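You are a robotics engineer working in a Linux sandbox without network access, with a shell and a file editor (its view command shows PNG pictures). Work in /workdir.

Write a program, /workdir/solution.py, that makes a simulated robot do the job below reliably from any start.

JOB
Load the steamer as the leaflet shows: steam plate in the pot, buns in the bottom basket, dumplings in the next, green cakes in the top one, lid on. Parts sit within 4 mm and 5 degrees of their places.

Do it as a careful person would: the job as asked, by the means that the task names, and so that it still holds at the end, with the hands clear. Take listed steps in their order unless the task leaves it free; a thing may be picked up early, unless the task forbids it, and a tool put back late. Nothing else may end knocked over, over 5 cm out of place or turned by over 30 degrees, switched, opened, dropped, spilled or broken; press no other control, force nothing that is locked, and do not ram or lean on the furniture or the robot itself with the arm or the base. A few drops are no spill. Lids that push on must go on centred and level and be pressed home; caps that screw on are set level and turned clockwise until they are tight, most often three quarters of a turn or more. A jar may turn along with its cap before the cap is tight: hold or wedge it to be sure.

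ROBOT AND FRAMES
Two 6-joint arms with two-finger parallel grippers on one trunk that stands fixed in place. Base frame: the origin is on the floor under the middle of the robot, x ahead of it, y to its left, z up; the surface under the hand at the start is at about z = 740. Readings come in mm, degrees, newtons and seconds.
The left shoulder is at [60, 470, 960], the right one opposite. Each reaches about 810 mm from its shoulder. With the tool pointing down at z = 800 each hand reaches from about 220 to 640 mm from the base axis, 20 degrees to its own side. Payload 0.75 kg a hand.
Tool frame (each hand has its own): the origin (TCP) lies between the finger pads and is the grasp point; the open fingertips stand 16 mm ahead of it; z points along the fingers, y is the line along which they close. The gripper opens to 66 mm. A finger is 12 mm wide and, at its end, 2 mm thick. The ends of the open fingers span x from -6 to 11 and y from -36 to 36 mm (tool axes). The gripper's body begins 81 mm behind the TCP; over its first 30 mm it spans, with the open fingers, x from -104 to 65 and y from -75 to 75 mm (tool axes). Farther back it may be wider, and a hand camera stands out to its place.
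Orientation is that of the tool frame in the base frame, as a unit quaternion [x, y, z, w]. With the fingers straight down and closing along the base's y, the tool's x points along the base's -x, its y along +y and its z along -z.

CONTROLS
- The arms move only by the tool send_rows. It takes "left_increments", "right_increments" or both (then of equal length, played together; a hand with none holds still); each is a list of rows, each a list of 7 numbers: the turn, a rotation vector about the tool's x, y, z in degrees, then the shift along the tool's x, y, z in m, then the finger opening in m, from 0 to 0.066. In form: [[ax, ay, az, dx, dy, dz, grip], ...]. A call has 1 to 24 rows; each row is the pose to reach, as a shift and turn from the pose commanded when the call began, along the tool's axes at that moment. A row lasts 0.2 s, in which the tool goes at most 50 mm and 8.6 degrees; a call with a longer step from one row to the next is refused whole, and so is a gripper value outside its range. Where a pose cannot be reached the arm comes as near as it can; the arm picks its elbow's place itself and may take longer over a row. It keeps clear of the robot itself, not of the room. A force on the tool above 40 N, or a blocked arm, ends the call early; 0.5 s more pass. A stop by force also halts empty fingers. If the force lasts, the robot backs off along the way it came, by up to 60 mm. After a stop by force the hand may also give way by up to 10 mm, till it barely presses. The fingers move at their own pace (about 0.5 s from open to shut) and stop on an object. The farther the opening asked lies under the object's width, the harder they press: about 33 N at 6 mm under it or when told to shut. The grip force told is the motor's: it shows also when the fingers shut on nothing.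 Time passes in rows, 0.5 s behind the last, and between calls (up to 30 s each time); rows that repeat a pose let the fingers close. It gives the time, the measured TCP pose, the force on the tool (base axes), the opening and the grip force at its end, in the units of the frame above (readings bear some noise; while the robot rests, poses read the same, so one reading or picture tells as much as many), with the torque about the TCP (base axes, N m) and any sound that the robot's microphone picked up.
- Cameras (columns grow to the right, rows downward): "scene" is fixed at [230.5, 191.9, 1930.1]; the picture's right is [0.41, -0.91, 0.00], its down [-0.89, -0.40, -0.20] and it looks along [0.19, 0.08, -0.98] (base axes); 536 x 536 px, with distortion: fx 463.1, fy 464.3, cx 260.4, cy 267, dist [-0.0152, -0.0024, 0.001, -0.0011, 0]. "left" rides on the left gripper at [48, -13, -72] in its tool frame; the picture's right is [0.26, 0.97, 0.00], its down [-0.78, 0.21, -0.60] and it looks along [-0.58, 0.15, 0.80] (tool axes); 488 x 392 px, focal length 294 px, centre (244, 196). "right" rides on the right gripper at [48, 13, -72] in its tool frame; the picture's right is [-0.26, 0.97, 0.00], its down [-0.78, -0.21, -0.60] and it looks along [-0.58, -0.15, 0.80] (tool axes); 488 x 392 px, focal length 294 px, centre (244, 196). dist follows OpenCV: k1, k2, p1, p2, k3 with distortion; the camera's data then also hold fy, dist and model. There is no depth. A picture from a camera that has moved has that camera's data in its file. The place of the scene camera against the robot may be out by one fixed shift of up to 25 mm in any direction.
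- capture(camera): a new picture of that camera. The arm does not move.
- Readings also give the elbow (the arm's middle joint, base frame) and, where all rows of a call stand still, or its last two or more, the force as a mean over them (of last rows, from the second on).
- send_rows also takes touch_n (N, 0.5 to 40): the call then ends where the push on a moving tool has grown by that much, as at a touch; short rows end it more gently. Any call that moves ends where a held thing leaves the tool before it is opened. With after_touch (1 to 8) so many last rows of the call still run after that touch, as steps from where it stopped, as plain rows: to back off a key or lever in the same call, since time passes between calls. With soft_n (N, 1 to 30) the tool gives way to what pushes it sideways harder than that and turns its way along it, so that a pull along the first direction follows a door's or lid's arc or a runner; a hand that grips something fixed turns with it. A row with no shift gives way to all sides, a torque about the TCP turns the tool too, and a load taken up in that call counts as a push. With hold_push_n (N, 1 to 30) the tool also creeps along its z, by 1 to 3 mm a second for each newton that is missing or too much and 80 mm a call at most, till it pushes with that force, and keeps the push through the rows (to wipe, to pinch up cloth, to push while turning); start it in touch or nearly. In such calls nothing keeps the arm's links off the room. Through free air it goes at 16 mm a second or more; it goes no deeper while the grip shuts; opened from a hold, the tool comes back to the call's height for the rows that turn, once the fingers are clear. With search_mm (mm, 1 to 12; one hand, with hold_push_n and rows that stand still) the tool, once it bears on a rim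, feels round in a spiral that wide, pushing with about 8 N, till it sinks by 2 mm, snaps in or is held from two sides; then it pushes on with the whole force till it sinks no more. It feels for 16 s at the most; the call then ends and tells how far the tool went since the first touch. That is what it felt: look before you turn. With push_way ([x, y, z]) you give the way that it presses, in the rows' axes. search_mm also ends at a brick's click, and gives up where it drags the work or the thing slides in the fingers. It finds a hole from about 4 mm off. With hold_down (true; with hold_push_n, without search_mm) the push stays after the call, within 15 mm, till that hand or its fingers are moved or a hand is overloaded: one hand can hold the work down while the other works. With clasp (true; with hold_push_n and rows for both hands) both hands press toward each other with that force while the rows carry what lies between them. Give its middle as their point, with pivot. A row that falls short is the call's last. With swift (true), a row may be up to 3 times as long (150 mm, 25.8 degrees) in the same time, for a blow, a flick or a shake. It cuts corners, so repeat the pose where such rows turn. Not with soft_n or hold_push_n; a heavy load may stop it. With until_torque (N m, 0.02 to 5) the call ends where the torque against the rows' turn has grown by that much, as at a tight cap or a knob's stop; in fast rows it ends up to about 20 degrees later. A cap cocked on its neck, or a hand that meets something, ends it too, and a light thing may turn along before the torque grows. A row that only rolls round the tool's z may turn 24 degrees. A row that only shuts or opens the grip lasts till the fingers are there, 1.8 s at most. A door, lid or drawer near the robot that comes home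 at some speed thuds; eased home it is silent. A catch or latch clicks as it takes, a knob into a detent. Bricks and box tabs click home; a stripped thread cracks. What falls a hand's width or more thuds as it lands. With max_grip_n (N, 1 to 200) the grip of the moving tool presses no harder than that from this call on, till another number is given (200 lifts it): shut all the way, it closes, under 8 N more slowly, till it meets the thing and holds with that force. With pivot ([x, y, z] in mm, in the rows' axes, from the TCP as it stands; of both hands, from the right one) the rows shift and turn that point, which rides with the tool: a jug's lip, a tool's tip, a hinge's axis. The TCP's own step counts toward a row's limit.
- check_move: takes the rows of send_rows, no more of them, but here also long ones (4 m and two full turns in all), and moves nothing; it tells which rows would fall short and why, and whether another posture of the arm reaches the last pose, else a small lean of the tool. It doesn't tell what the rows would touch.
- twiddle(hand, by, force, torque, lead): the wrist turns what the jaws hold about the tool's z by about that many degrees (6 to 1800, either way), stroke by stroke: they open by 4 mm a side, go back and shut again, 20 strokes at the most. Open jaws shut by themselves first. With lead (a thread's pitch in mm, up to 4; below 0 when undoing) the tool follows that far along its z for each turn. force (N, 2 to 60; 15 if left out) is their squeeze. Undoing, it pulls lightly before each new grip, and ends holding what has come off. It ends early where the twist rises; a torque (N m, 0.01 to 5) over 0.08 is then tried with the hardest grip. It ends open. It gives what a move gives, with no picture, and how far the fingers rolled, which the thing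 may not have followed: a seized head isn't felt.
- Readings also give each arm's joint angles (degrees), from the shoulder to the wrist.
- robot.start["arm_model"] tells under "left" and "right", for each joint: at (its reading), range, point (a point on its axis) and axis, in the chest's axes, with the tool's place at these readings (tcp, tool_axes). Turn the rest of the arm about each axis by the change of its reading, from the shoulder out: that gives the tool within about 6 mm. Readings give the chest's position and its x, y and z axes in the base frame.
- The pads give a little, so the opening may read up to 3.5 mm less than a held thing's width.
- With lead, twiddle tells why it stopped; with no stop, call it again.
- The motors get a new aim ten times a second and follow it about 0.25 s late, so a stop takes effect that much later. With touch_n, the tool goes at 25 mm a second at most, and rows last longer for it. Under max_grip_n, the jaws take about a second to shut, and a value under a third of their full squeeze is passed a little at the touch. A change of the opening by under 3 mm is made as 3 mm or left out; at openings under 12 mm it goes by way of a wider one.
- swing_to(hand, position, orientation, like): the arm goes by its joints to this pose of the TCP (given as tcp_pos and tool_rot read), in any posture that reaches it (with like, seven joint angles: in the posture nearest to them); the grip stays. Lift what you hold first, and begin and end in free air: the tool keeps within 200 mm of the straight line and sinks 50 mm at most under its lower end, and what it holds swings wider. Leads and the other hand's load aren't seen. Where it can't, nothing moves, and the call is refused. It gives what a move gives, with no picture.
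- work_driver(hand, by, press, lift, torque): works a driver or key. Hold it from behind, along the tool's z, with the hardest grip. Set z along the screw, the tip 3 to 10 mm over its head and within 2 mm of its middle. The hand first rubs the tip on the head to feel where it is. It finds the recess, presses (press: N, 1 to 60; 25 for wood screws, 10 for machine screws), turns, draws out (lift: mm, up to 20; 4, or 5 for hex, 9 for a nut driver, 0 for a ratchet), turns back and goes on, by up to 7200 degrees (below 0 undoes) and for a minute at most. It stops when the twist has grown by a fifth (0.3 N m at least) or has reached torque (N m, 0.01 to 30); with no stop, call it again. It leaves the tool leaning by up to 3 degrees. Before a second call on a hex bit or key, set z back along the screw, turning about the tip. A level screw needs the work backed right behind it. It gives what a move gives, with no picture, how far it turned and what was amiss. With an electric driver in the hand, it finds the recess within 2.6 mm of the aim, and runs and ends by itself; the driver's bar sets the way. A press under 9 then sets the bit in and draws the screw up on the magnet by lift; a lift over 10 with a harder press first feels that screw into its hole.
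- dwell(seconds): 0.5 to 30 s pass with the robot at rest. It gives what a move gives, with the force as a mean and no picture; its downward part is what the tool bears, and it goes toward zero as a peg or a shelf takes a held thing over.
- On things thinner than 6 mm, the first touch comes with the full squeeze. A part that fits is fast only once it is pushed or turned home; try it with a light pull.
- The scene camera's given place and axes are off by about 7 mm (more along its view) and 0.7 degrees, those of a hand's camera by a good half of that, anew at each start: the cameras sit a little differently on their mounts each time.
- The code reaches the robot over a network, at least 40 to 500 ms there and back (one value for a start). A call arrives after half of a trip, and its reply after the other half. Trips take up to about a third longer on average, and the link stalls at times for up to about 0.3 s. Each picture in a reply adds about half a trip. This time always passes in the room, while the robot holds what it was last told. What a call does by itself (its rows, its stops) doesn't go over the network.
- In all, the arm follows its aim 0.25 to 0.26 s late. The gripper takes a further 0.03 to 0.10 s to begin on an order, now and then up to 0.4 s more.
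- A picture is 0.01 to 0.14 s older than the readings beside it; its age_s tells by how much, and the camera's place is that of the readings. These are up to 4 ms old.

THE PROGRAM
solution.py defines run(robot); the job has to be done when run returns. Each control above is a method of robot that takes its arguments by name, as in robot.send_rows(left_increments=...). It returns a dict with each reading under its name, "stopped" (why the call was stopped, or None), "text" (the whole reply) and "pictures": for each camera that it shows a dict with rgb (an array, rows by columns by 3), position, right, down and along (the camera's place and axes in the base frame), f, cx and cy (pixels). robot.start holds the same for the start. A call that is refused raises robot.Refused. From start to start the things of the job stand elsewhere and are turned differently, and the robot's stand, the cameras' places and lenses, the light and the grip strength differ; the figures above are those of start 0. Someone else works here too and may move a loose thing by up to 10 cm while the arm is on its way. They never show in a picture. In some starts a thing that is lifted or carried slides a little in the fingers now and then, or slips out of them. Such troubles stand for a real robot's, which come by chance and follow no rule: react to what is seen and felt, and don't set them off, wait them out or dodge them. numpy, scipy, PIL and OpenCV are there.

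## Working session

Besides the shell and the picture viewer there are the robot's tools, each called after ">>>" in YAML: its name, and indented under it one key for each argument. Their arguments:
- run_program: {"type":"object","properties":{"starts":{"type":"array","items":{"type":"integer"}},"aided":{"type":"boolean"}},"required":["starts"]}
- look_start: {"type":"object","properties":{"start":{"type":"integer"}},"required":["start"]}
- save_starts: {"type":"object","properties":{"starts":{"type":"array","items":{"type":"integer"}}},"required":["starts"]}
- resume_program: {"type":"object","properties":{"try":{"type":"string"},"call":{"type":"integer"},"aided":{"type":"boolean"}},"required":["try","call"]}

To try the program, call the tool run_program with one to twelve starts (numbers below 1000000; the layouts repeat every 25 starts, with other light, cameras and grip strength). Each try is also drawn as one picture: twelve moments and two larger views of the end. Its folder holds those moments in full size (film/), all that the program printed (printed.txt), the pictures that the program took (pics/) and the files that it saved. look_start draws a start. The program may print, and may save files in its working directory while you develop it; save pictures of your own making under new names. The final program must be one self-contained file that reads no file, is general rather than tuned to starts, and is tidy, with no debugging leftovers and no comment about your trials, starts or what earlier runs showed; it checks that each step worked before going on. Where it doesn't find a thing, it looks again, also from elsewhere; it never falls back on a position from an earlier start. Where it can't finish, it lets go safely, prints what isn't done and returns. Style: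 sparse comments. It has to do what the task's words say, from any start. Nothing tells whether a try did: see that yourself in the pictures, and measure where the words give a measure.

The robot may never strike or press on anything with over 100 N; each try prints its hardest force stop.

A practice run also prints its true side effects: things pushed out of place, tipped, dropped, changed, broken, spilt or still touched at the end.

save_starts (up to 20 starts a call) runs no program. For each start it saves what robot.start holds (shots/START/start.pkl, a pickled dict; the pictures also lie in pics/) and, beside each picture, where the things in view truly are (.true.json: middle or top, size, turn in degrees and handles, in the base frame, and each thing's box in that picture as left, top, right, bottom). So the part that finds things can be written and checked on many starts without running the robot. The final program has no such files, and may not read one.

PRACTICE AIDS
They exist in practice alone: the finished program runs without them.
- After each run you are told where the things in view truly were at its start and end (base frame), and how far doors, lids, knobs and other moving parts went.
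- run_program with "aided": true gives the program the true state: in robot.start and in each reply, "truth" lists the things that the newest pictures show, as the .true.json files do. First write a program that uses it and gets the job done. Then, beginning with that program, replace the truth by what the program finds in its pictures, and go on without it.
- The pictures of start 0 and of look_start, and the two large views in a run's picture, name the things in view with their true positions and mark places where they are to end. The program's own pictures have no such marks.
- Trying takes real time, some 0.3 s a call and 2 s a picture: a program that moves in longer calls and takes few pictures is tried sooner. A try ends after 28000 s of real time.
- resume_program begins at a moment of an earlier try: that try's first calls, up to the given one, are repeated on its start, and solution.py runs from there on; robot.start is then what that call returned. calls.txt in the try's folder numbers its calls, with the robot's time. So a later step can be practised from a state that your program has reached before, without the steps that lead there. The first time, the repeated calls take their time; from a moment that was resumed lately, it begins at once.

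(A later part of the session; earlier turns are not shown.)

```bash
cd /workdir && ls -la src && cat build.sh && cat src/a_kin.py && cat src/b_vis.py
```

```text
total 84
drwxr-xr-x 2 agent agent  4096 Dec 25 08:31 .
drwxr-xr-x 9 agent agent  4096 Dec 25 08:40 ..
-rw-r--r-- 1 agent agent  3835 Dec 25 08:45 a_kin.py
-rw-r--r-- 1 agent agent  7888 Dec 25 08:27 b_vis.py
-rw-r--r-- 1 agent agent 13824 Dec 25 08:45 b_zfit.py
-rw-r--r-- 1 agent agent  6641 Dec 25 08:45 c_arm.py
-rw-r--r-- 1 agent agent  8517 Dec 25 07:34 d_room.py
-rw-r--r-- 1 agent agent 23217 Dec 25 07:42 e_job.py
-rw-r--r-- 1 agent agent  1984 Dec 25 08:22 z_dev.py
#!/bin/bash
cd /workdir/src; cat a_*.py b_*.py c_*.py d_*.py e_*.py ${1:+../probes/$1} z_dev.py > ../solution.py; cd ..; python3 -c "import solution"
"""Loads the steamer: plate, three baskets with their food, lid.

Each arm calibrates itself from its hand camera, things are found by fitting their
outlines, the left arm does the stacking and the right arm passes it what is out of reach.
Lengths are in mm, joint angles in radians, other angles in degrees.
"""
import itertools

import cv2
import numpy as np
from scipy.linalg import block_diag
from scipy.ndimage import map_coordinates, maximum_filter
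from scipy.optimize import least_squares
from scipy.signal import fftconvolve
from scipy.spatial.transform import Rotation as Rot

UP = np.array([0., 0., 1.])
TABLE = 740.
BOARD = 8.
OPEN = 66.
SIDE = {'left': 1, 'right': -1}
UPPER_ARM, FOREARM, HAND = np.array([59.55, 0., 300.]), 300., 199.75
Q_MIN = np.radians([-120, -100, 29, -135, 12, -165])
Q_MAX = np.radians([120, 67, 168, 135, 120, 165])
FOCAL, CENTRE, SIZE = 293.9, np.array([243.5, 195.5]), (488, 392)
CAM_POS = {'left': np.array([48.2, -13.4, -72.]), 'right': np.array([48., 13.4, -72.2])}
CAM_ROT = {'left': Rot.from_rotvec([-31.19, -24., 72.47], degrees=True).as_matrix(),
           'right': Rot.from_rotvec([-25.68, -33.41, 100.8], degrees=True).as_matrix()}


_NOTES = []  # dbg
def dbg(*a):  # dbg
    _NOTES.append('%d ' % len(globals().get('SPY').log if 'SPY' in globals() else []) + ' '.join(np.array2string(np.asarray(x), precision=1, suppress_small=True, max_line_width=300) if isinstance(x, np.ndarray) else '%.2f' % x if isinstance(x, float) else str(x) for x in a))  # dbg
class Trouble(Exception):
    """A step did not work out."""


# ---------------------------------------------------------------- kinematics

def norm(v):
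    return np.linalg.norm(v, axis=-1)


def unit(v):
    return v / (norm(v)[..., None] + 1e-12)


def turn(rotvec):
    return Rot.from_rotvec(rotvec, degrees=True).as_matrix()


def about(axis, angle):
    """Rotation matrices about coordinate axis 0, 1 or 2, in radians."""
    i, j = (axis + 1) % 3, (axis + 2) % 3
    m = np.zeros(np.shape(angle) + (3, 3))
    m[..., axis, axis] = 1
    m[..., i, i] = m[..., j, j] = np.cos(angle)
    m[..., j, i] = np.sin(angle)
    m[..., i, j] = -m[..., j, i]
    return m


def tool(yaw, lean=0., roll=0.):
    """Fingers down, tipped towards `yaw` by `lean` and sideways by `roll`."""
    return (about(2, np.radians(yaw)) @ about(0, np.radians(roll))
            @ about(1, np.pi - np.radians(lean)))


def circle(n):
    a = np.arange(n) * 2 * np.pi / n
    return np.c_[np.cos(a), np.sin(a), np.zeros(n)]


def shoulder(hand):
    return np.array([60., 470. * SIDE[hand], 960.])


def links(hand, q):
    """Elbow, wrist and tool orientation."""
    upper = about(2, q[..., 0]) @ about(1, q[..., 1])
    fore = upper @ about(1, q[..., 2])
    elbow = shoulder(hand) + upper @ UPPER_ARM
    rot = fore @ about(2, q[..., 3]) @ about(1, q[..., 4]) @ about(2, q[..., 5])
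    return elbow, elbow + fore[..., 2] * FOREARM, rot


def forward(hand, q):
    _, wrist, rot = links(hand, q)
    return wrist + rot[..., 2] * HAND, rot


def inverse(hand, pos, rot):
    w = pos - rot[..., 2] * HAND - shoulder(hand)
    upper, bend = norm(UPPER_ARM), np.arctan2(UPPER_ARM[0], UPPER_ARM[2])
    e = np.arccos(np.clip((norm(w) ** 2 - upper ** 2 - FOREARM ** 2) / (2 * upper * FOREARM), -1, 1))
    q1 = np.arctan2(w[..., 1], w[..., 0])
    q2 = (np.arctan2(norm(w[..., :2]), w[..., 2]) - bend
          - np.arctan2(FOREARM * np.sin(e), upper + FOREARM * np.cos(e)))
    m = np.swapaxes(about(2, q1) @ about(1, q2 + e + bend), -1, -2) @ rot
    return np.stack([q1, q2, e + bend, np.arctan2(m[..., 1, 2], m[..., 0, 2]),
                     np.arccos(np.clip(m[..., 2, 2], -1, 1)),
                     np.arctan2(m[..., 2, 1], -m[..., 2, 0])], -1)


def in_range(q, slack=0.):
    return ((q > Q_MIN - slack) & (q < Q_MAX + slack)).all(-1)


# ---------------------------------------------------------------- pictures

# One finger as the hand camera sees it, y counted outward from its pad.
FINGER_OUTLINE = np.array([[-19.8, 5., -34.], [-1.8, -.1, 16.4], [8.5, .1, 16.8], [16.3, 19.3, -24.]])
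FINGER_HULL = np.vstack([FINGER_OUTLINE, [[-29, 6, -56], [-27, 28, -56], [22, 30, -46], [23, 3, -46]]])


def fingers(points, width):
    return [(points + [0, width / 2, 0]) * [1, side, 1] for side in (1, -1)]


def project(points, pos, axes):
    v = (points - pos) @ axes
    return v[..., :2] / np.maximum(v[..., 2:], 1e-3) * FOCAL + CENTRE


def sample(image, px, border=cv2.BORDER_CONSTANT):
    grid = np.clip(px, -9, 999).astype(np.float32).reshape(len(px), -1, 2)
    return cv2.remap(image, grid, None, cv2.INTER_LINEAR, borderMode=border).reshape(px.shape[:-1] + image.shape[2:])


def ramp(x, zero, one):
    return np.clip((x - zero) / (one - zero), 0, 1)


class View:
    def __init__(self, arm, picture):
        self.arm, self.rgb, self.width = arm, picture['rgb'], arm.width
        axes = Rot.from_matrix(np.transpose([picture[k] for k in ('right', 'down', 'along')]))
        rot = axes.as_matrix() @ CAM_ROT[arm.hand].T
        self.q = inverse(arm.hand, picture['position'] - rot @ CAM_POS[arm.hand], rot)
        self.update()

    def update(self):
        self.pos, self.axes = self.arm.camera(self.q)
        self.image = cv2.GaussianBlur(self.rgb.astype(np.float32), (0, 0), .7) / self.arm.grey.astype(np.float32)
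        self.free = self.arm.unhidden(self.width)
        self.maps = {}

    def project(self, points):
        return project(points, self.pos, self.axes)

    def colour(self, name):
        """How much each pixel looks like the named material, from 0 to 1."""
        if name not in self.maps:
            red, green, blue = np.moveaxis(cv2.GaussianBlur(self.image, (0, 0), .6) + .02, 2, 0)
            self.maps[name] = COLOURS[name](np.log(red / green), np.log(blue / green), green).astype(np.float32)
        return self.maps[name]


def filling(u, v, light):
    return ramp(u, .18, .28) * ramp(u, .95, .85) * ramp(v + 1.6 * u, -.08, .1) * ramp(v, -.03, -.1) * ramp(light, .25, .35)


COLOURS = {
    'bun': lambda u, v, light: (np.interp(u - v, [-.25, -.1, 0, .07, .3, .5], [0, .45, .45, 1, 1, 0])
                                * ramp(u, -.12, -.06) * ramp(light, .3, .5)),
    'dumpling': lambda u, v, light: np.maximum(filling(u, v, light),
                                               ramp(-v - 2.3 * u, .08, .25) * ramp(u, -.02, .06) * ramp(v, -.3, -.45)),
    'filling': filling,
    'cake': lambda u, v, light: ramp(u, -.05, -.15) * ramp(v, -.15, -.3),
    'bamboo': lambda u, v, light: ramp(u, .07, .13) * ramp(u, .65, .5) * ramp(v + 1.5 * u, .05, -.05),
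    'wood': lambda u, v, light: ramp(u, .33, .45) * ramp(v, -.15, -.3) * ramp(light, .75, .55),
    'red': lambda u, v, light: ramp(u, .55, .75) * ramp(v, -.45, -.3),
    'blue': lambda u, v, light: ramp(u, -.15, -.28) * ramp(v, .08, .18),
    'black': lambda u, v, light: ramp(light, .6, .4) * ramp(abs(u) + abs(v), .45, .3),
}


# ---------------------------------------------------------------- self-calibration

def finger_distance(views):
    """Signed pixel distance from the fingers, which are dark in every picture."""
    light = np.percentile([v.rgb.max(2) for v in views], 80, axis=0).astype(np.uint8)
    dark = (light < .55 * np.percentile(light, 70)).astype(np.uint8)
    blobs = cv2.findContours(cv2.morphologyEx(dark, cv2.MORPH_OPEN, np.ones((3, 3))), cv2.RETR_EXTERNAL, cv2.CHAIN_APPROX_SIMPLE)[0]
    filled = np.zeros_like(dark)
    for blob in blobs:
        if cv2.contourArea(blob) > 3000:
            cv2.fillConvexPoly(filled, cv2.convexHull(blob), 1)
    filled |= dark & cv2.dilate(filled, np.ones((5, 5)))
    return (cv2.distanceTransform(1 - filled, cv2.DIST_L2, 0) - cv2.distanceTransform(filled, cv2.DIST_L2, 0)
            + filled - .5)


def triangulate(origin_a, ray_a, origin_b, ray_b):
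    a, b, base = unit(ray_a), unit(ray_b), origin_b - origin_a
    c, on_a, on_b = (a * b).sum(1), (a * base).sum(1), (b * base).sum(1)
    t = (on_a - c * on_b) / (1 - c * c + 1e-9)
    point = origin_a + a * t[:, None]
    return point, t, norm(point - origin_b - b * (c * t - on_b)[:, None])


def match_features(views, mask, slack):
    """Rows of: first view, second view, the feature's ray in each."""
    sift, found, rows = cv2.SIFT_create(contrastThreshold=.012, enable_precise_upscale=True), {}, []
    for i, view in enumerate(views):
        keys, codes = sift.detectAndCompute(cv2.cvtColor(view.rgb, cv2.COLOR_RGB2GRAY), mask)
        if len(keys) > 10:
            rays = np.c_[(np.array([k.pt for k in keys]) - CENTRE) / FOCAL, np.ones(len(keys))]
            found[i] = rays, np.sqrt(codes / codes.sum(1, keepdims=True))
    for i, j in itertools.combinations(found, 2):
        near = cv2.BFMatcher().knnMatch(found[i][1], found[j][1], k=2)
        near = sorted((a.distance / b.distance, a.queryIdx, a.trainIdx) for a, b in near if a.distance < .8 * b.distance)
        near = sorted({m[2]: m for m in near[::-1]}.values())
        a, b = found[i][0][[m[1] for m in near]], found[j][0][[m[2] for m in near]]
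        point, depth, miss = triangulate(views[i].pos, a @ views[i].axes.T, views[j].pos, b @ views[j].axes.T)
        keep = (miss < slack * depth) & (depth > 60) & (abs(point[:, 2] - TABLE - 130) < 230)
        a, b = a[keep], b[keep]
        if len(a) >= 10:
            fits = cv2.findEssentialMat(a[:, :2].copy(), b[:, :2].copy(), np.eye(3), cv2.USAC_MAGSAC, .999, 1 / FOCAL)[1]
            if fits is not None and fits.sum() >= 9:
                rows.append(np.c_[np.tile([i, j], (len(a), 1)), a, b][fits[:, 0] > 0][:60])
    return np.vstack(rows + [np.zeros((0, 8))])


def calibrate(arm, views):
    """Fits the joints' offsets and the camera's mount.

    Returns the places of the features seen and the doubt left in the wrist's angles.
    """
    distance = finger_distance(views)
    outline = np.vstack([np.linspace(p, q, 9)[1:-1] for p, q in zip(FINGER_OUTLINE, FINGER_OUTLINE[1:])])
    outline = np.vstack(fingers(outline, OPEN))
    spread = np.r_[.01, .5, .5, [3] * 3, [4] * 3, [.5] * 3]
    readings = np.array([v.q for v in views])

    def rays(rows):
        pos, axes = arm.camera(readings)
        i, j = rows[:, :2].T.astype(int)
        return pos[i], np.einsum('nij,nj->ni', axes[i], rows[:, 2:5]), pos[j], np.einsum('nij,nj->ni', axes[j], rows[:, 5:])

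    def errors(cal, rows):
        arm.cal = cal
        here, a, there, b = rays(rows)
        u, v = np.cross(there - here, b), np.cross(there - here, a)
        px = project(outline, *arm.mount())
        edge = map_coordinates(distance, px.T[::-1], order=1, mode='nearest') * (abs(px - CENTRE) < CENTRE).all(1)
        return np.r_[FOCAL * (a * u).sum(1) / np.hypot(norm(u), norm(v)), .7 * edge, .7 * cal / spread]

    arm.cal = np.zeros(12)
    for slack, scales in ((.17, (20, 8, 3, 1)), (.04, (3, 1, .5))):
        for view in views:
            view.update()
        rows = match_features(views, (distance > 6).astype(np.uint8), slack)
        for scale in scales:
            best = least_squares(errors, arm.cal, args=(rows,), loss='cauchy', f_scale=scale, x_scale=spread, max_nfev=30)
            arm.cal = best.x
    doubt = np.sqrt(np.diag(np.linalg.inv(best.jac.T @ best.jac + np.diag(.1 / spread ** 2))))[3:6].max()
    points, depth, miss = triangulate(*rays(rows))
    true = miss < .005 * depth
    return points[true], doubt if true.sum() > .6 * len(rows) + 30 else np.inf


def table_grey(views):
    table = np.mgrid[330:730:8, -400:600:8, 0:1].reshape(3, -1).T + UP * TABLE
    seen = np.vstack([sample(v.rgb, px)[sample(v.free, px) > .9] for v in views for px in [v.project(table)]]) + 1.
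    return np.median(seen[np.ptp(np.log(seen), axis=1) < .25], axis=0)
```

```bash
cd /workdir && cat src/b_zfit.py
```

```text
# ---------------------------------------------------------------- things and their outlines

class Shape:
    """A solid of revolution standing on its origin.

    solids: rings of (inner radius, outer radius, bottom, top) that fill it
    edges:  circles of (radius, height, colour inside or None) that show in a picture
    dome:   (radius, height) profile of a convex part of one colour
    """

    def __init__(self, solids, edges=(), dome=(), colour=None):
        self.solids, self.edges, self.colour = np.array(solids, float), edges, colour
        self.radius, self.height = self.solids[:, 1].max(), self.solids[:, 3].max()
        self.dome = np.vstack([circle(40) * r + UP * z for r, z in dome] + [np.zeros((0, 3))])
        self.skin = np.vstack([circle(max(8, int(r / 3))) * r + UP * z for _, r, *ends in solids for z in ends])


SHAPES = {
    'pot': Shape([(0, 74, 5, 74), (70.5, 77, 50, 90), (70.5, 88.5, 86, 90), (70.5, 74, 90, 97)],
                 [(70.6, 97, None), (75.4, 94, None), (88.6, 90, None), (57.7, 74, None), (74.5, 5.5, 'red')]),
    'basket': Shape([(70.5, 82.5, 0, 45), (70.5, 74, 45, 52), (0, 71, 0, 12)],
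                    [(70.5, 52, None), (75.7, 49.5, None), (82.6, 45, None), (82.2, 0, 'bamboo')]),
    'plate': Shape([(0, 67, 0, 3), (0, 8.6, 0, 22)], [(67, 2.8, None)], [(8.5, 3.5), (8.6, 20.2), (6.8, 22)], 'black'),
    'lid': Shape([(0, 82.5, 0, 24), (0, 12.5, 0, 46)], [(82.7, 24, None), (82.3, 0, 'bamboo')],
                 [(12.4, 24), (12.6, 43), (10, 46)], 'wood'),
    'bun': Shape([(0, 24.5, 4, 19), (0, 19, 0, 25), (0, 11, 0, 33)], (),
                 [(17, 0), (21.7, 3), (24.6, 8), (25, 12), (24.2, 17), (21.5, 23.3), (15.3, 28.7), (8, 32)], 'bun'),
    'dumpling': Shape([(0, 17.5, 0, 30.5)], [(13.1, 30.7, 'filling')],
                      [(13, 0), (16.8, 4.2), (18, 11), (17.4, 18), (17.4, 30.2)], 'dumpling'),
    'cake': Shape([(0, 19, 0, 20.2)], [(9.4, 20.5, None), (7, 20.5, None)],
                  [(17.3, 0), (18.5, 3), (19.1, 8), (19.4, 13), (18, 18), (14.5, 20.6)], 'cake'),
}
FOOD = {'bun': 4, 'dumpling': 5, 'cake': 5}


def upright(axis):
    """The shortest turn from the vertical to this axis."""
    way = np.cross(UP, axis)
    return Rot.from_rotvec(unit(way + [1e-9, 0, 0]) * np.arctan2(norm(way), axis[2])).as_matrix()


class Thing:
    def __init__(self, kind, pos, axis=UP):
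        self.kind, self.shape = kind, SHAPES[kind]
        self.pos, self.axis = np.array(pos, float), np.array(axis, float)
        self.yaw, self.match, self.points = None, 0., 0

    @property
    def middle(self):
        return self.pos + self.axis * self.shape.height / 2

    @property
    def tilt(self):
        return np.degrees(np.arccos(np.clip(self.axis[2], -1, 1)))

    def copy(self):
        return Thing(self.kind, self.pos, self.axis)

    def become(self, other):
        self.pos, self.axis = other.pos, other.axis

    def put(self, points):
        return self.pos + points @ upright(self.axis).T

    def distances(self, points):
        """Signed distances to each of its solids, along a new first axis."""
        rel = points - self.pos
        z = rel @ self.axis
        r = np.sqrt(np.maximum((rel * rel).sum(-1) - z * z, 0))
        return np.array([box(np.maximum(r - r1, r0 - r if r0 else -99), np.maximum(z - z1, z0 - z))
                         for r0, r1, z0, z1 in self.shape.solids])


def box(a, b):
    return np.hypot(np.maximum(a, 0), np.maximum(b, 0)) + np.minimum(np.maximum(a, b), 0)


def hidden(points, eye, things):
    steps = points[:, None] + unit(eye - points)[:, None] * np.r_[2:30:2., 30:200:5.][:, None]
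    blocked = np.zeros(len(points), bool)
    for thing in things:
        if norm(steps[::4, ::4] - thing.middle).min() < 1.2 * thing.shape.radius + 25:
            blocked |= (thing.distances(steps) < -.5).any((0, 2))
    return blocked


def curves(thing, view):
    """The closed curves that the thing shows in this view, with the colour inside each."""
    shape = thing.shape
    if len(shape.dome):
        cloud = thing.put(shape.dome)
        px = view.project(cloud)
        hull = cv2.convexHull(px.astype(np.float32), returnPoints=False)[:, 0]
        hull = np.r_[hull, hull[0]]
        along = np.r_[0, np.cumsum(norm(np.diff(px[hull], axis=0)))]
        at = np.arange(48) * along[-1] / 48
        yield np.transpose([np.interp(at, along, c) for c in cloud[hull].T]), shape.colour, False
    for r, z, colour in shape.edges:
        near = norm(thing.put(circle(12) * r + UP * z) - view.pos).min() < 150
        yield thing.put(circle(20 if r < 30 else 200 if near else 80) * r + UP * z), colour, True


def evidence(thing, views, others, modes, share):
    """For each visible outline point: how each mode moves it, and the edges found along its normal."""
    found = []
    for view in views:
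        if unit(thing.middle - view.pos) @ view.axes[:, 2] < .3:
            continue
        for points, colour, own in curves(thing, view):
            px = view.project(points)
            way = unit(np.roll(px, -1, 0) - np.roll(px, 1, 0))
            normal = way[:, ::-1] * [1, -1]
            normal *= np.sign((normal * (px - px.mean(0))).sum())
            seen = (sample(view.free, px) > .9) & ((points - view.pos) @ view.axes[:, 2] > 20)
            if seen.any():
                seen[seen] = ~hidden(points[seen], view.pos, list(others) + [thing] * own)
            if seen.any():
                points, px, normal = points[seen], px[seen], normal[seen]
                moves = modes[:, None, :3] + np.cross(np.radians(modes[:, None, 3:]), points - thing.middle)
                found.append((view, colour, px, normal, 20 * ((view.project(points + moves / 20) - px) * normal).sum(2).T))
    if not found:
        return np.zeros((0, 5)), None, None
    lever = np.vstack([f[4] for f in found])
    reach = int(np.clip(2.5 * share * np.percentile(norm(lever), 90), 4, 60)) + 4
    offsets, strengths = np.arange(-reach, reach + .1, .5), []
    for view, colour, px, normal, _ in found:
        strip = px[:, None] + normal[:, None] * offsets[:, None]
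        slope = norm(np.gradient(np.sqrt(sample(view.image, strip, cv2.BORDER_REPLICATE)), axis=1))
        peak = (slope == maximum_filter(slope, (1, 5))) & (sample(view.free, strip) > .9)
        strength = peak * slope ** 2 / (slope ** 2 + .008 ** 2)
        if colour:
            like = sample(view.colour(colour), strip)
            strength *= ramp(np.roll(like, 5, 1), 0, .6) * ramp(np.roll(like, 5, 1) - np.roll(like, -5, 1), -.15, .45)
        strengths.append(strength)
    return lever, offsets, np.vstack(strengths)


def climb(lever, offsets, strength, guesses, prior):
    """Mean-shift ascent of pose changes on the edges found. Returns the best and its share of edges met."""
    rows = np.arange(len(lever))
    for blur in [b for b in (8, 4, 2) if b < offsets[-1] / 4] + [1.2, 1.]:
        gap = offsets[:, None] - offsets
        kernel = np.exp(-.5 * (gap / blur) ** 2)
        mass, pull = strength @ kernel, strength @ (kernel * gap)
        for _ in range(6):
            moved = guesses @ lever.T
            at = np.clip(np.rint((moved - offsets[0]) * 2).astype(int), 0, len(offsets) - 1)
            met = mass[rows, at]
            weight = met / (met + .15) * .25 / max(blur / 1.5, 1) * (abs(moved) < offsets[-1])
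            target = offsets[at] + pull[rows, at] / (met + 1e-6)
            normal = (lever.T * weight[:, None]) @ lever + np.eye(len(prior))
            guesses = np.linalg.solve(normal, ((weight * target) @ lever + prior)[..., None])[..., 0]
    met = np.minimum(met, 1).sum(1)
    best = np.argmax(met - ((guesses - prior) ** 2).sum(1))
    return guesses[best], met[best] / len(lever)


def fit(thing, views, others=(), side=4., up=3., tilt=3., modes=None):
    """The pose near the thing's that best explains the views.

    It may differ by about the given spreads, or along modes: rows of a shift and a turn about its middle.
    """
    if modes is None:
        modes = block_diag(np.diag([side, side, up]), upright(thing.axis)[:, :2].T * tilt)
    now, total, dice = thing.copy(), np.zeros(len(modes)), np.random.default_rng(0)
    for share in (1, .25, .05):
        lever, offsets, strength = evidence(now, views, others, modes, share)
        if len(lever) < 12:
            break
        guesses = np.vstack([0 * total, dice.normal(size=(int(40 * share), len(modes))) * share])
        step, now.match = climb(lever, offsets, strength, guesses, -total)
        total = total + step
        now.axis, now.points = turn(total @ modes[:, 3:]) @ thing.axis, len(lever)
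        now.pos = thing.middle + total @ modes[:, :3] - now.axis * now.shape.height / 2
    return now


def worth(thing):
    return thing.points * (thing.match - .45)


def fit_tumbled(thing, views, others):
    """As fit, for a thing that may lean, and for food that may lie on its side or upside down."""
    best = fit(thing, views, others, side=5, up=5, tilt=10 if thing.kind in FOOD else 2)
    if best.match > .72 or best.points < 30:
        return best
    axes = np.vstack([circle(8), unit(circle(5) + UP), UP, -UP]) if thing.kind in FOOD else unit(circle(6) + 5 * UP)
    guesses = [Thing(thing.kind, best.middle - axis * thing.shape.height / 2, axis) for axis in axes]
    spreads = (3, 3, 16) if thing.kind in FOOD else (7, 7, 5)
    return max([best] + [fit(guess, views, others, *spreads) for guess in guesses], key=worth)


# ---------------------------------------------------------------- finding things

CELL = 3.
GRID = np.mgrid[150:900:CELL, -600:930:CELL, 0:1][..., 0].transpose(1, 2, 0)


def overhead(views, z, layer):
    """The mean over the views of a layer laid on the level z, and how many views see each cell."""
    total, count, points = 0., 0., GRID + UP * z
    for view in views:
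        px, ray = view.project(points), view.pos - points
        weight = sample(view.free, px) * ramp(norm(ray), 750, 550) * ramp(unit(ray)[..., 2], .3, .5)
        total, count = total + weight * layer(view, px), count + weight
    return total / (count + .05), count


def colour_map(views, name, z):
    return overhead(views, z, lambda view, px: sample(view.colour(name), px))


def grain(view, px):
    """Direction of edges as a doubled angle, so that both polarities agree."""
    dx, dy = np.gradient(np.sqrt(sample(view.image, px, cv2.BORDER_REPLICATE)), axis=(0, 1))
    doubled = ((dx + 1j * dy) ** 2).sum(-1)
    return doubled / (abs(doubled) + .03 ** 2)


def band(field, inner, outer, order=0):
    k = (np.mgrid[-45:46, -45:46] * CELL * [[[1]], [[1j]]]).sum(0)
    inside = (abs(k) >= inner) & (abs(k) <= outer)
    return fftconvolve(field, inside * np.exp(-1j * order * np.angle(k)) / inside.sum(), 'same').real


def candidates(kind, views, level):
    shape = SHAPES[kind]
    r = shape.radius
    if kind in FOOD:
        like, count = colour_map(views, kind, level + shape.height / 2)
        score, least = (band(like, 0, .7 * r) - band(like, 1.5 * r, 2 * r)) * (count > .5), .25
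    else:
        r, z, _ = shape.edges[0]
        score, least = band(overhead(views, level + z, grain)[0], r - 4, r + 4, 2), .07
        score *= ramp(band(colour_map(views, 'bamboo', level + z)[0], 0, 60), *((.2, .4) if kind in ('basket', 'lid') else (.5, .3)))
    peaks = (score == maximum_filter(score, int(1.4 * r / CELL))) & (score > least)
    return [(s, Thing(kind, pos + UP * level)) for s, pos in zip(score[peaks], GRID[peaks])]


def facing(thing, views, most=5):
    """The nearest views that show the thing."""
    shown = [v for v in views if sample(v.free, v.project(thing.put(thing.shape.skin))).mean() > .3]
    return sorted(shown, key=lambda v: norm(v.pos - thing.middle))[:most]


def clash(a, b):
    level = abs(a.middle[2] - b.middle[2]) < (a.shape.height + b.shape.height) / 2 - 12
    return level and norm((a.middle - b.middle)[:2]) < .8 * (a.shape.radius + b.shape.radius)


def detect(kind, views, others, levels=(TABLE,), most=1):
    """New things of this kind that stand on about these levels, best first."""
    rise = BOARD / 2 if kind in FOOD else 0
    guesses, found = [], []
    for _, guess in sorted(sum([candidates(kind, views, z + rise) for z in levels], []), key=lambda c: -c[0]):
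        if len(guesses) < most + 5 and not any(clash(guess, other) for other in guesses + list(others)):
            guesses.append(guess)
    for guess in guesses:
        if sum(t.match > .72 for t in found) < most:
            found.append(fit_tumbled(guess, facing(guess, views), others))
    kept = []
    for thing in sorted(found, key=lambda t: -t.match * t.points ** .15):
        if thing.points > 30 and thing.match > .56 and not any(clash(thing, other) for other in kept + list(others)):
            kept.append(thing)
    return kept[:most]


def visible(view, points, things):
    flat = points.reshape(-1, 3)
    return ((sample(view.free, view.project(flat)) > .9) & ~hidden(flat, view.pos, things)).reshape(points.shape[:-1])


def slat_direction(basket, views):
    floor = np.mgrid[-60:61:1.5, -60:61:1.5, 12:13][..., 0].transpose(1, 2, 0)
    points, total = basket.pos + floor, 0j
    for view in views:
        total += grain(view, view.project(points))[visible(view, points, [basket]) & (norm(floor) < 60)].sum()
    return np.degrees(np.angle(-total)) / 2


def handle_direction(pot, views):
    points = pot.pos + np.array([circle(360) * r + UP * 71 for r in (91, 94, 97)])
    seen = np.array([visible(view, points, [pot]) for view in views])
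    dark = np.array([sample(view.colour('black'), view.project(points)) for view in views])
    ring = ((dark - .5) * seen).sum((0, 1)).reshape(2, 180).sum(0)
    score = sum(np.roll(ring, k) * ramp(abs(k), 18, 8) for k in range(-18, 19))
    return (np.argmax(score) + 90.) % 180 - 90
```

```bash
cd /workdir && cat src/c_arm.py && cat src/d_room.py
```

```text
# ---------------------------------------------------------------- one arm

# Friction holds a joint within a band about its sagged command. Degrees, and degrees per m of lever.
SAG = np.array([[0, -.26, .2, 0, .05, 0], [0, 3.6, .15, 6.4, 4.3, 0]])
BAND = np.array([[.15, .13, .31, .11, .14, .18], [0, 2., .24, 1.3, 1.3, 0]])


class Arm:
    def __init__(self, robot, hand):
        self.robot, self.hand = robot, hand
        self.other = self.load = None
        self.cal, self.shift, self.bias = np.zeros(12), np.zeros(3), np.zeros(6)
        self.grey = np.full(3, 115.)
        self.note(robot.start)
        self.aim, self.opening = self.q, OPEN

    def note(self, reply):
        q = np.radians(np.array(reply[self.hand + '_joint angles'])[[0, 1, 3, 4, 5, 6]])
        q[[0, 3, 5]] *= -SIDE[self.hand]
        fine = inverse(self.hand, np.array(reply[self.hand + '_tcp_pos']), forward(self.hand, q)[1])
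        self.q = fine if np.abs(fine - q).max() < .005 else q
        self.width = reply[self.hand + '_gripper_width']

    def pose(self, q=None):
        """Where the tool really is at these joint readings."""
        pos, rot = forward(self.hand, (self.q if q is None else q) + np.radians(self.cal[:6]))
        return pos + self.shift, rot

    def joints(self, pos, rot):
        return inverse(self.hand, pos - self.shift, rot) - np.radians(self.cal[:6])

    def mount(self):
        return CAM_POS[self.hand] + self.cal[6:9], turn(self.cal[9:]) @ CAM_ROT[self.hand]

    def camera(self, q):
        (pos, rot), (at, axes) = self.pose(q), self.mount()
        return pos + rot @ at, rot @ axes

    def unhidden(self, width):
        """Mask of the pixels that the fingers leave free."""
        mask = np.ones(SIZE[::-1], np.uint8)
        for finger in fingers(FINGER_HULL, width):
            cv2.fillConvexPoly(mask, cv2.convexHull(project(finger, *self.mount()).round().astype(np.int32)), 0)
        return cv2.erode(mask, np.ones((7, 7)), borderValue=0).astype(np.float32)

    def look(self):
        return View(self, self.robot.capture(camera=self.hand)['pictures'][self.hand])

    def swing(self, q):
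        pos, rot = forward(self.hand, q)
        self.aim = q
        self.heed(self.robot.swing_to(hand=self.hand, position=pos.tolist(),
                                      orientation=Rot.from_matrix(rot).as_quat().tolist()))

    def heed(self, reply):
        for arm in (self, self.other):
            arm.note(reply)
            if reply['stopped']:
                arm.aim, arm.bias = arm.q, np.zeros(6)
        if reply['stopped']:
            raise Trouble('the %s arm was %s' % (self.hand, reply['stopped'].split(';')[0]))

    def play(self, q):
        """How far the joints sag at this posture, and half the width of their friction band."""
        _, wrist, rot = links(self.hand, q + np.vstack([np.zeros(6), np.eye(6)]) / 1000)
        height = wrist[:, 2] + rot[:, 2, 2] * HAND / 2
        lever = height[0] - height[1:]
        return np.radians(SAG[0] + SAG[1] * lever) + self.bias, np.radians(BAND[0] + BAND[1] * abs(lever))

    def strides(self, path, mm, degrees):
        pos, rot = forward(self.hand, path)
        angle = Rot.from_matrix(np.swapaxes(rot[:-1], 1, 2) @ rot[1:]).magnitude()
        angle = np.degrees(np.maximum(angle, np.abs(np.diff(path, axis=0)).max(1)))
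        return np.maximum(norm(np.diff(pos, axis=0)) / mm, angle / degrees) + 1e-6

    def follow(self, path, pace=30., touching=False):
        """Runs along joint waypoints, leading by the friction band, and ends with the command in its middle."""
        path = np.vstack([self.q, path])
        along = np.r_[0, np.cumsum(self.strides(path, pace, 3 + pace / 10))]
        n = int(np.ceil(along[-1])) + 1
        speed = np.minimum(1, np.minimum(np.arange(1, n + 1) / 2.5, np.arange(n, 0, -1) / 3.5))
        at = np.cumsum(speed) / speed.sum() * along[-1]
        steps, aims = np.transpose([np.interp(at, along, joint) for joint in path.T]), []
        for q, earlier in zip(steps, np.vstack([path[[0] * 4], steps])):
            sag, band = self.play(q)
            aims.append(q - sag + np.clip(4 * (q - earlier), -band, band))
        self.send(aims + aims[-1:] * 3 + [path[-1] - sag])
        if not touching:
            self.bias += np.clip(.3 * (self.q - path[-1]), -.003, .003)
        dbg('   follow', self.hand, n, self.pose()[0] - self.pose(path[-1])[0], np.degrees(self.q - path[-1]), self.width, np.degrees(self.bias))

    def line(self, pos, rot, pace=12.):
        """Moves the tool straight to this pose."""
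        here, now = self.pose()
        share = np.linspace(0, 1, 9)[1:, None]
        swing = Rot.from_matrix(rot @ now.T).as_rotvec(degrees=True)
        path = self.joints(here + share * (pos - here), turn(share * swing) @ now)
        if not in_range(path[-1], np.radians(5)):
            raise Trouble('a pose is out of reach')
        self.follow(path, pace)

    def raised(self, q, height):
        """These joints with the tool lifted by the shoulder alone."""
        return q - np.eye(6)[1] * height / norm((forward(self.hand, q)[0] - shoulder(self.hand))[:2])

    def settle(self, q, within, point=np.zeros(3)):
        """Corrects till a point that rides with the tool is that close to where these joints put it."""
        goal, axes = self.pose(q)
        for _ in range(5):
            pos, rot = self.pose()
            if norm((pos - goal + (rot - axes) @ point) * [1, 1, .3]) < within:
                break
            self.follow([q], 12.)

    def lower(self, height):
        self.follow([self.raised(self.q, -height)], 4., touching=True)

    def set_fingers(self, opening, **options):
        self.opening = opening
        for _ in range(4):
            before = self.width
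            self.send([self.aim] * 3, **options)
            if abs(self.width - before) < .5 or abs(self.width - opening) < 1:
                break

    def send(self, aims, **options):
        aims = np.vstack([self.aim, aims])
        parts = np.ceil(self.strides(aims, 46., 8.)).astype(int)
        aims = np.vstack([np.linspace(a, b, n + 1)[1:] for a, b, n in zip(aims, aims[1:], parts)])
        for batch in np.array_split(aims, int(np.ceil(len(aims) / 24))):
            (start, axes), (pos, rot) = forward(self.hand, self.aim), forward(self.hand, batch)
            rows = np.c_[Rot.from_matrix(axes.T @ rot).as_rotvec(degrees=True),
                         (pos - start) @ axes / 1000, np.full(len(batch), self.opening / 1000)]
            self.aim = batch[-1]
            self.heed(self.robot.send_rows(**{self.hand + '_increments': rows.tolist()}, **options))


# ---------------------------------------------------------------- the room and what fits in it

def finger_points():
    back = np.r_[0:53:6.5, 60, 70, 82]
    middle, half = 3 - .05 * back, np.minimum(6 + .33 * back, 31)
    inner, outer = .1 * back, np.minimum(2 + .42 * back, 27)
    return np.vstack([np.c_[middle + k * half, y, 16.5 - back]
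                      for k, y in ((-1, inner), (1, inner), (-1, outer), (0, outer), (1, outer))])


FINGER_POINTS = finger_points()
HAND_BALLS = np.array([(x, y, -91, 15) for x in (-16, 8) for y in range(-63, 64, 21)]
                      + [(47, -13, -84, 13), (47, 13, -84, 13), (52, 0, -98, 14), (30, 0, -98, 16)]
                      + [(x, 0, -116, 25) for x in (-91, -65, -40)] + [(0, 0, z, 33) for z in (-125, -160, -200)], float)
PLATFORM = 165., 840.


def body(arm, q, width, load=None):
    """Centres and radii of balls that cover the hand, its load and the forearm."""
    elbow, wrist, rot = links(arm.hand, q + np.radians(arm.cal[:6]))
    points = np.vstack(fingers(FINGER_POINTS, width) + ([] if load is None else [load.put(load.shape.skin)]))
    balls = np.vstack([np.c_[points, np.zeros(len(points))], HAND_BALLS])
    hand = wrist[:, None] + (balls[:, :3] + UP * HAND) @ np.swapaxes(rot, 1, 2)
    fore = wrist[:, None] + (elbow - wrist)[:, None] * np.linspace(.15, 1, 6)[:, None]
    return np.concatenate([hand, fore], 1) + arm.shift, np.r_[balls[:, 3], [42] * 6]


class Room:
    def __init__(self):
        self.things = []
        self.board = self.leaflet = self.extent = None

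    def but(self, *things):
        return [t for t in self.things if t not in things]

    def off_board(self, points):
        if self.board is None:
            return np.full(points.shape[:-1], 999.)
        centre, axes, half = self.board
        return box(*np.moveaxis(abs((points[..., :2] - centre) @ axes) - half, -1, 0))

    def level(self, points):
        return TABLE + BOARD * (self.off_board(points) < 0)

    def gaps(self, points, radii, things):
        """For each set of balls, its distance to each obstacle."""
        x, y, z = np.moveaxis(points, -1, 0)
        gaps = [z - self.level(points) + 4, box(x - PLATFORM[0], z - PLATFORM[1])]
        if self.leaflet is not None:
            normal, offset, middle = self.leaflet
            gaps.append(box(points @ normal - offset, np.maximum(abs(y - middle) - 250, z - TABLE - 300)) - 8)
        gaps = list((np.array(gaps) - radii).min(2))
        for thing in things:
            close = norm(points - thing.middle) - radii < np.hypot(thing.shape.radius, thing.shape.height / 2) + 45
            if close.any():
                near = np.full((len(thing.shape.solids),) + close.shape, 45.)
                near[:, close] = thing.distances(points[close]) - np.broadcast_to(radii, close.shape)[close]
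                gaps.extend(near.min(2))
                if thing.kind == 'pot':
                    gaps.append((box(norm((points - thing.pos)[..., :2]) - 102, abs(z - thing.pos[2] - 70) - 5) - radii).min(1) + 2)
        return np.array(gaps)

    def rate(self, arm, pos, rot, ways, width, things, margin=0., load=None):
        """Cost of tool poses, each with the straight ways into it: infinite where out of reach."""
        shape, ways = pos.shape[:-1], [np.broadcast_to(w, pos.shape).reshape(-1, 3) for w in ways]
        pos, rot = pos.reshape(-1, 3), rot.reshape(-1, 3, 3)
        q = np.array([arm.joints(pos + way, rot) for way in [0] + ways])
        ok, cost = in_range(q).all(0), np.full(len(pos), np.inf)
        if ok.any():
            q = q[:, ok]
            swept = [q[0]] + [q[0] + (end - q[0]) * k for end in q[1:] for k in (.4, 1)]
            gaps = self.gaps(*body(arm, np.vstack(swept), width, load), things)
            gaps = gaps.reshape(len(gaps), len(swept), -1).min(1) - margin
            d = np.degrees(q)
            cost[ok] = (10 * np.exp(-np.maximum(gaps, -30) / 3).sum(0)
                        + (1.5 * ramp(d[..., 2], 45, 29) + 3 * ramp(d[..., 4], 35, 12)
                           + (d[..., 3] / 80) ** 2 + (d[..., 5] / 130) ** 2).max(0))
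        return cost.reshape(shape)

    def route(self, arm, goal, things):
        """Joint waypoints to the goal that keep the hand and its load clear."""
        def stations(q):
            pos, rot = arm.pose(q)
            inward = unit((shoulder(arm.hand) - pos) * [1, 1, 0])
            near = arm.joints(np.array([pos + UP * up + inward * back for up in (0, 40, 80, 130, 190, 260)
                                        for back in (0, 50, 110, 180)]), rot)[1:]
            return np.vstack([q, near[in_range(near)]])

        def length(a, b):
            return np.hypot(norm(arm.pose(a)[0] - arm.pose(b)[0]), 80 * norm(a - b))

        def clearance(path):
            return self.gaps(*body(arm, path, max(arm.width, arm.opening), arm.load), things).min(0)

        def shortfall(a, b):
            path = np.linspace(a, b, int(length(a, b) / 15) + 2)
            wanted = np.minimum(ends[0] + .25 * length(path, arm.q), ends[1] + .25 * length(path, goal))
            return (np.minimum(wanted - 3, 24) - clearance(path)).max() if len(path) > 2 else 0.

        ends = clearance(np.array([arm.q, goal]))
        outs, ins = stations(arm.q), stations(goal)
        lack_out, lack_in = [shortfall(arm.q, q) for q in outs], [shortfall(q, goal) for q in ins]
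        total = length(outs, arm.q)[:, None] + length(outs[:, None], ins) + length(ins, goal)
        total += 60 * np.maximum(np.maximum.outer(lack_out, lack_in), 0)
        best = np.inf, None
        for i, j in zip(*np.unravel_index(np.argsort(total, axis=None), total.shape)):
            if total[i, j] >= best[0]:
                break
            lack = max(shortfall(outs[i], ins[j]), 0)
            if total[i, j] + 60 * lack < best[0]:
                best = total[i, j] + 60 * lack, (i, j, max(lack, lack_out[i], lack_in[j]))
        i, j, lack = best[1]
        dbg('   route', i, j, float(lack), ends)
        if lack > 15:
            raise Trouble('no clear way for the %s arm' % arm.hand)
        return np.vstack([np.linspace(a, b, 9)[1:] for a, b in ((arm.q, outs[i]), (outs[i], ins[j]), (ins[j], goal))])


def find_board(views):
    like, count = colour_map(views, 'blue', TABLE + BOARD)
    blue = cv2.morphologyEx(((like > .5) & (count > .5)).astype(np.uint8), cv2.MORPH_OPEN, np.ones((5, 5)))
    if blue.sum() < 1000:
        return None
    centre, size, angle = cv2.minAreaRect(GRID[blue > 0][:, :2].astype(np.float32))
    return np.array(centre), about(2, np.radians(angle))[:2, :2], np.array(size) / 2 + CELL / 2


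def find_leaflet(points, pot):
    rel = points - pot.pos
    points = points[(rel[:, 2] > 40) & (rel[:, 0] > 110) & (rel[:, 0] < 420) & (abs(rel[:, 1]) < 320)]
    if len(points) < 12:
        return None
    middle = np.median(points, axis=0)
    rel = points - middle
    a, b, c = least_squares(lambda v: np.r_[rel[:, 0] - rel[:, 1:] @ v[:2] - v[2], 20 * v[:2]], [0, .5, 0],
                            loss='cauchy', f_scale=4).x
    normal = unit(np.array([-1, a, b]))
    return normal, normal @ (middle + [c, 0, 0]), np.mean(np.percentile(points[:, 1], [5, 95]))


# ---------------------------------------------------------------- grasps

PINCH = np.array([3., 0., 9.])
# Radius and height of the spot that is pinched, its width, the force.
GRIPS = {'plate': (0, 13.5, 17, 25), 'lid': (0, 35, 25, 30), 'basket': (76.5, 29, 12, 40),
         'bun': (0, 13, 49, 4), 'dumpling': (0, 16, 35, 4), 'cake': (0, 12, 38, 4)}
YAWS = np.arange(0, 360, 10.)
APPROACH, LIFT = 45., 50.


def grasps(kind):
    """Tool poses in the frame of the upright thing, and a cost for each."""
    radius, height = GRIPS[kind][:2]
    if kind == 'basket':
        lean, side = np.array(list(itertools.product(np.arange(-18, 19, 6.), (1, -1)))).T
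    else:
        lean, side = np.arange(-12, 55, 6.), np.zeros(12)
    rot = tool(0, lean)
    return np.outer(side, [0, radius, 0]) + UP * height - rot @ PINCH, rot, (lean / (8 if radius else 28)) ** 2


def around(thing, pos, rot, yaws):
    """Tool poses for each of these grasps, turned about the thing's axis by each yaw."""
    spin = upright(thing.axis) @ about(2, np.radians(yaws))
    return thing.pos + np.einsum('yij,gj->gyi', spin, pos), spin @ rot[:, None]


def heading(rot):
    return np.degrees(np.arctan2(-rot[..., 0, 1], rot[..., 1, 1]))


def between(a, b):
    return np.degrees(Rot.from_matrix(np.swapaxes(a, -1, -2) @ b).magnitude())
```

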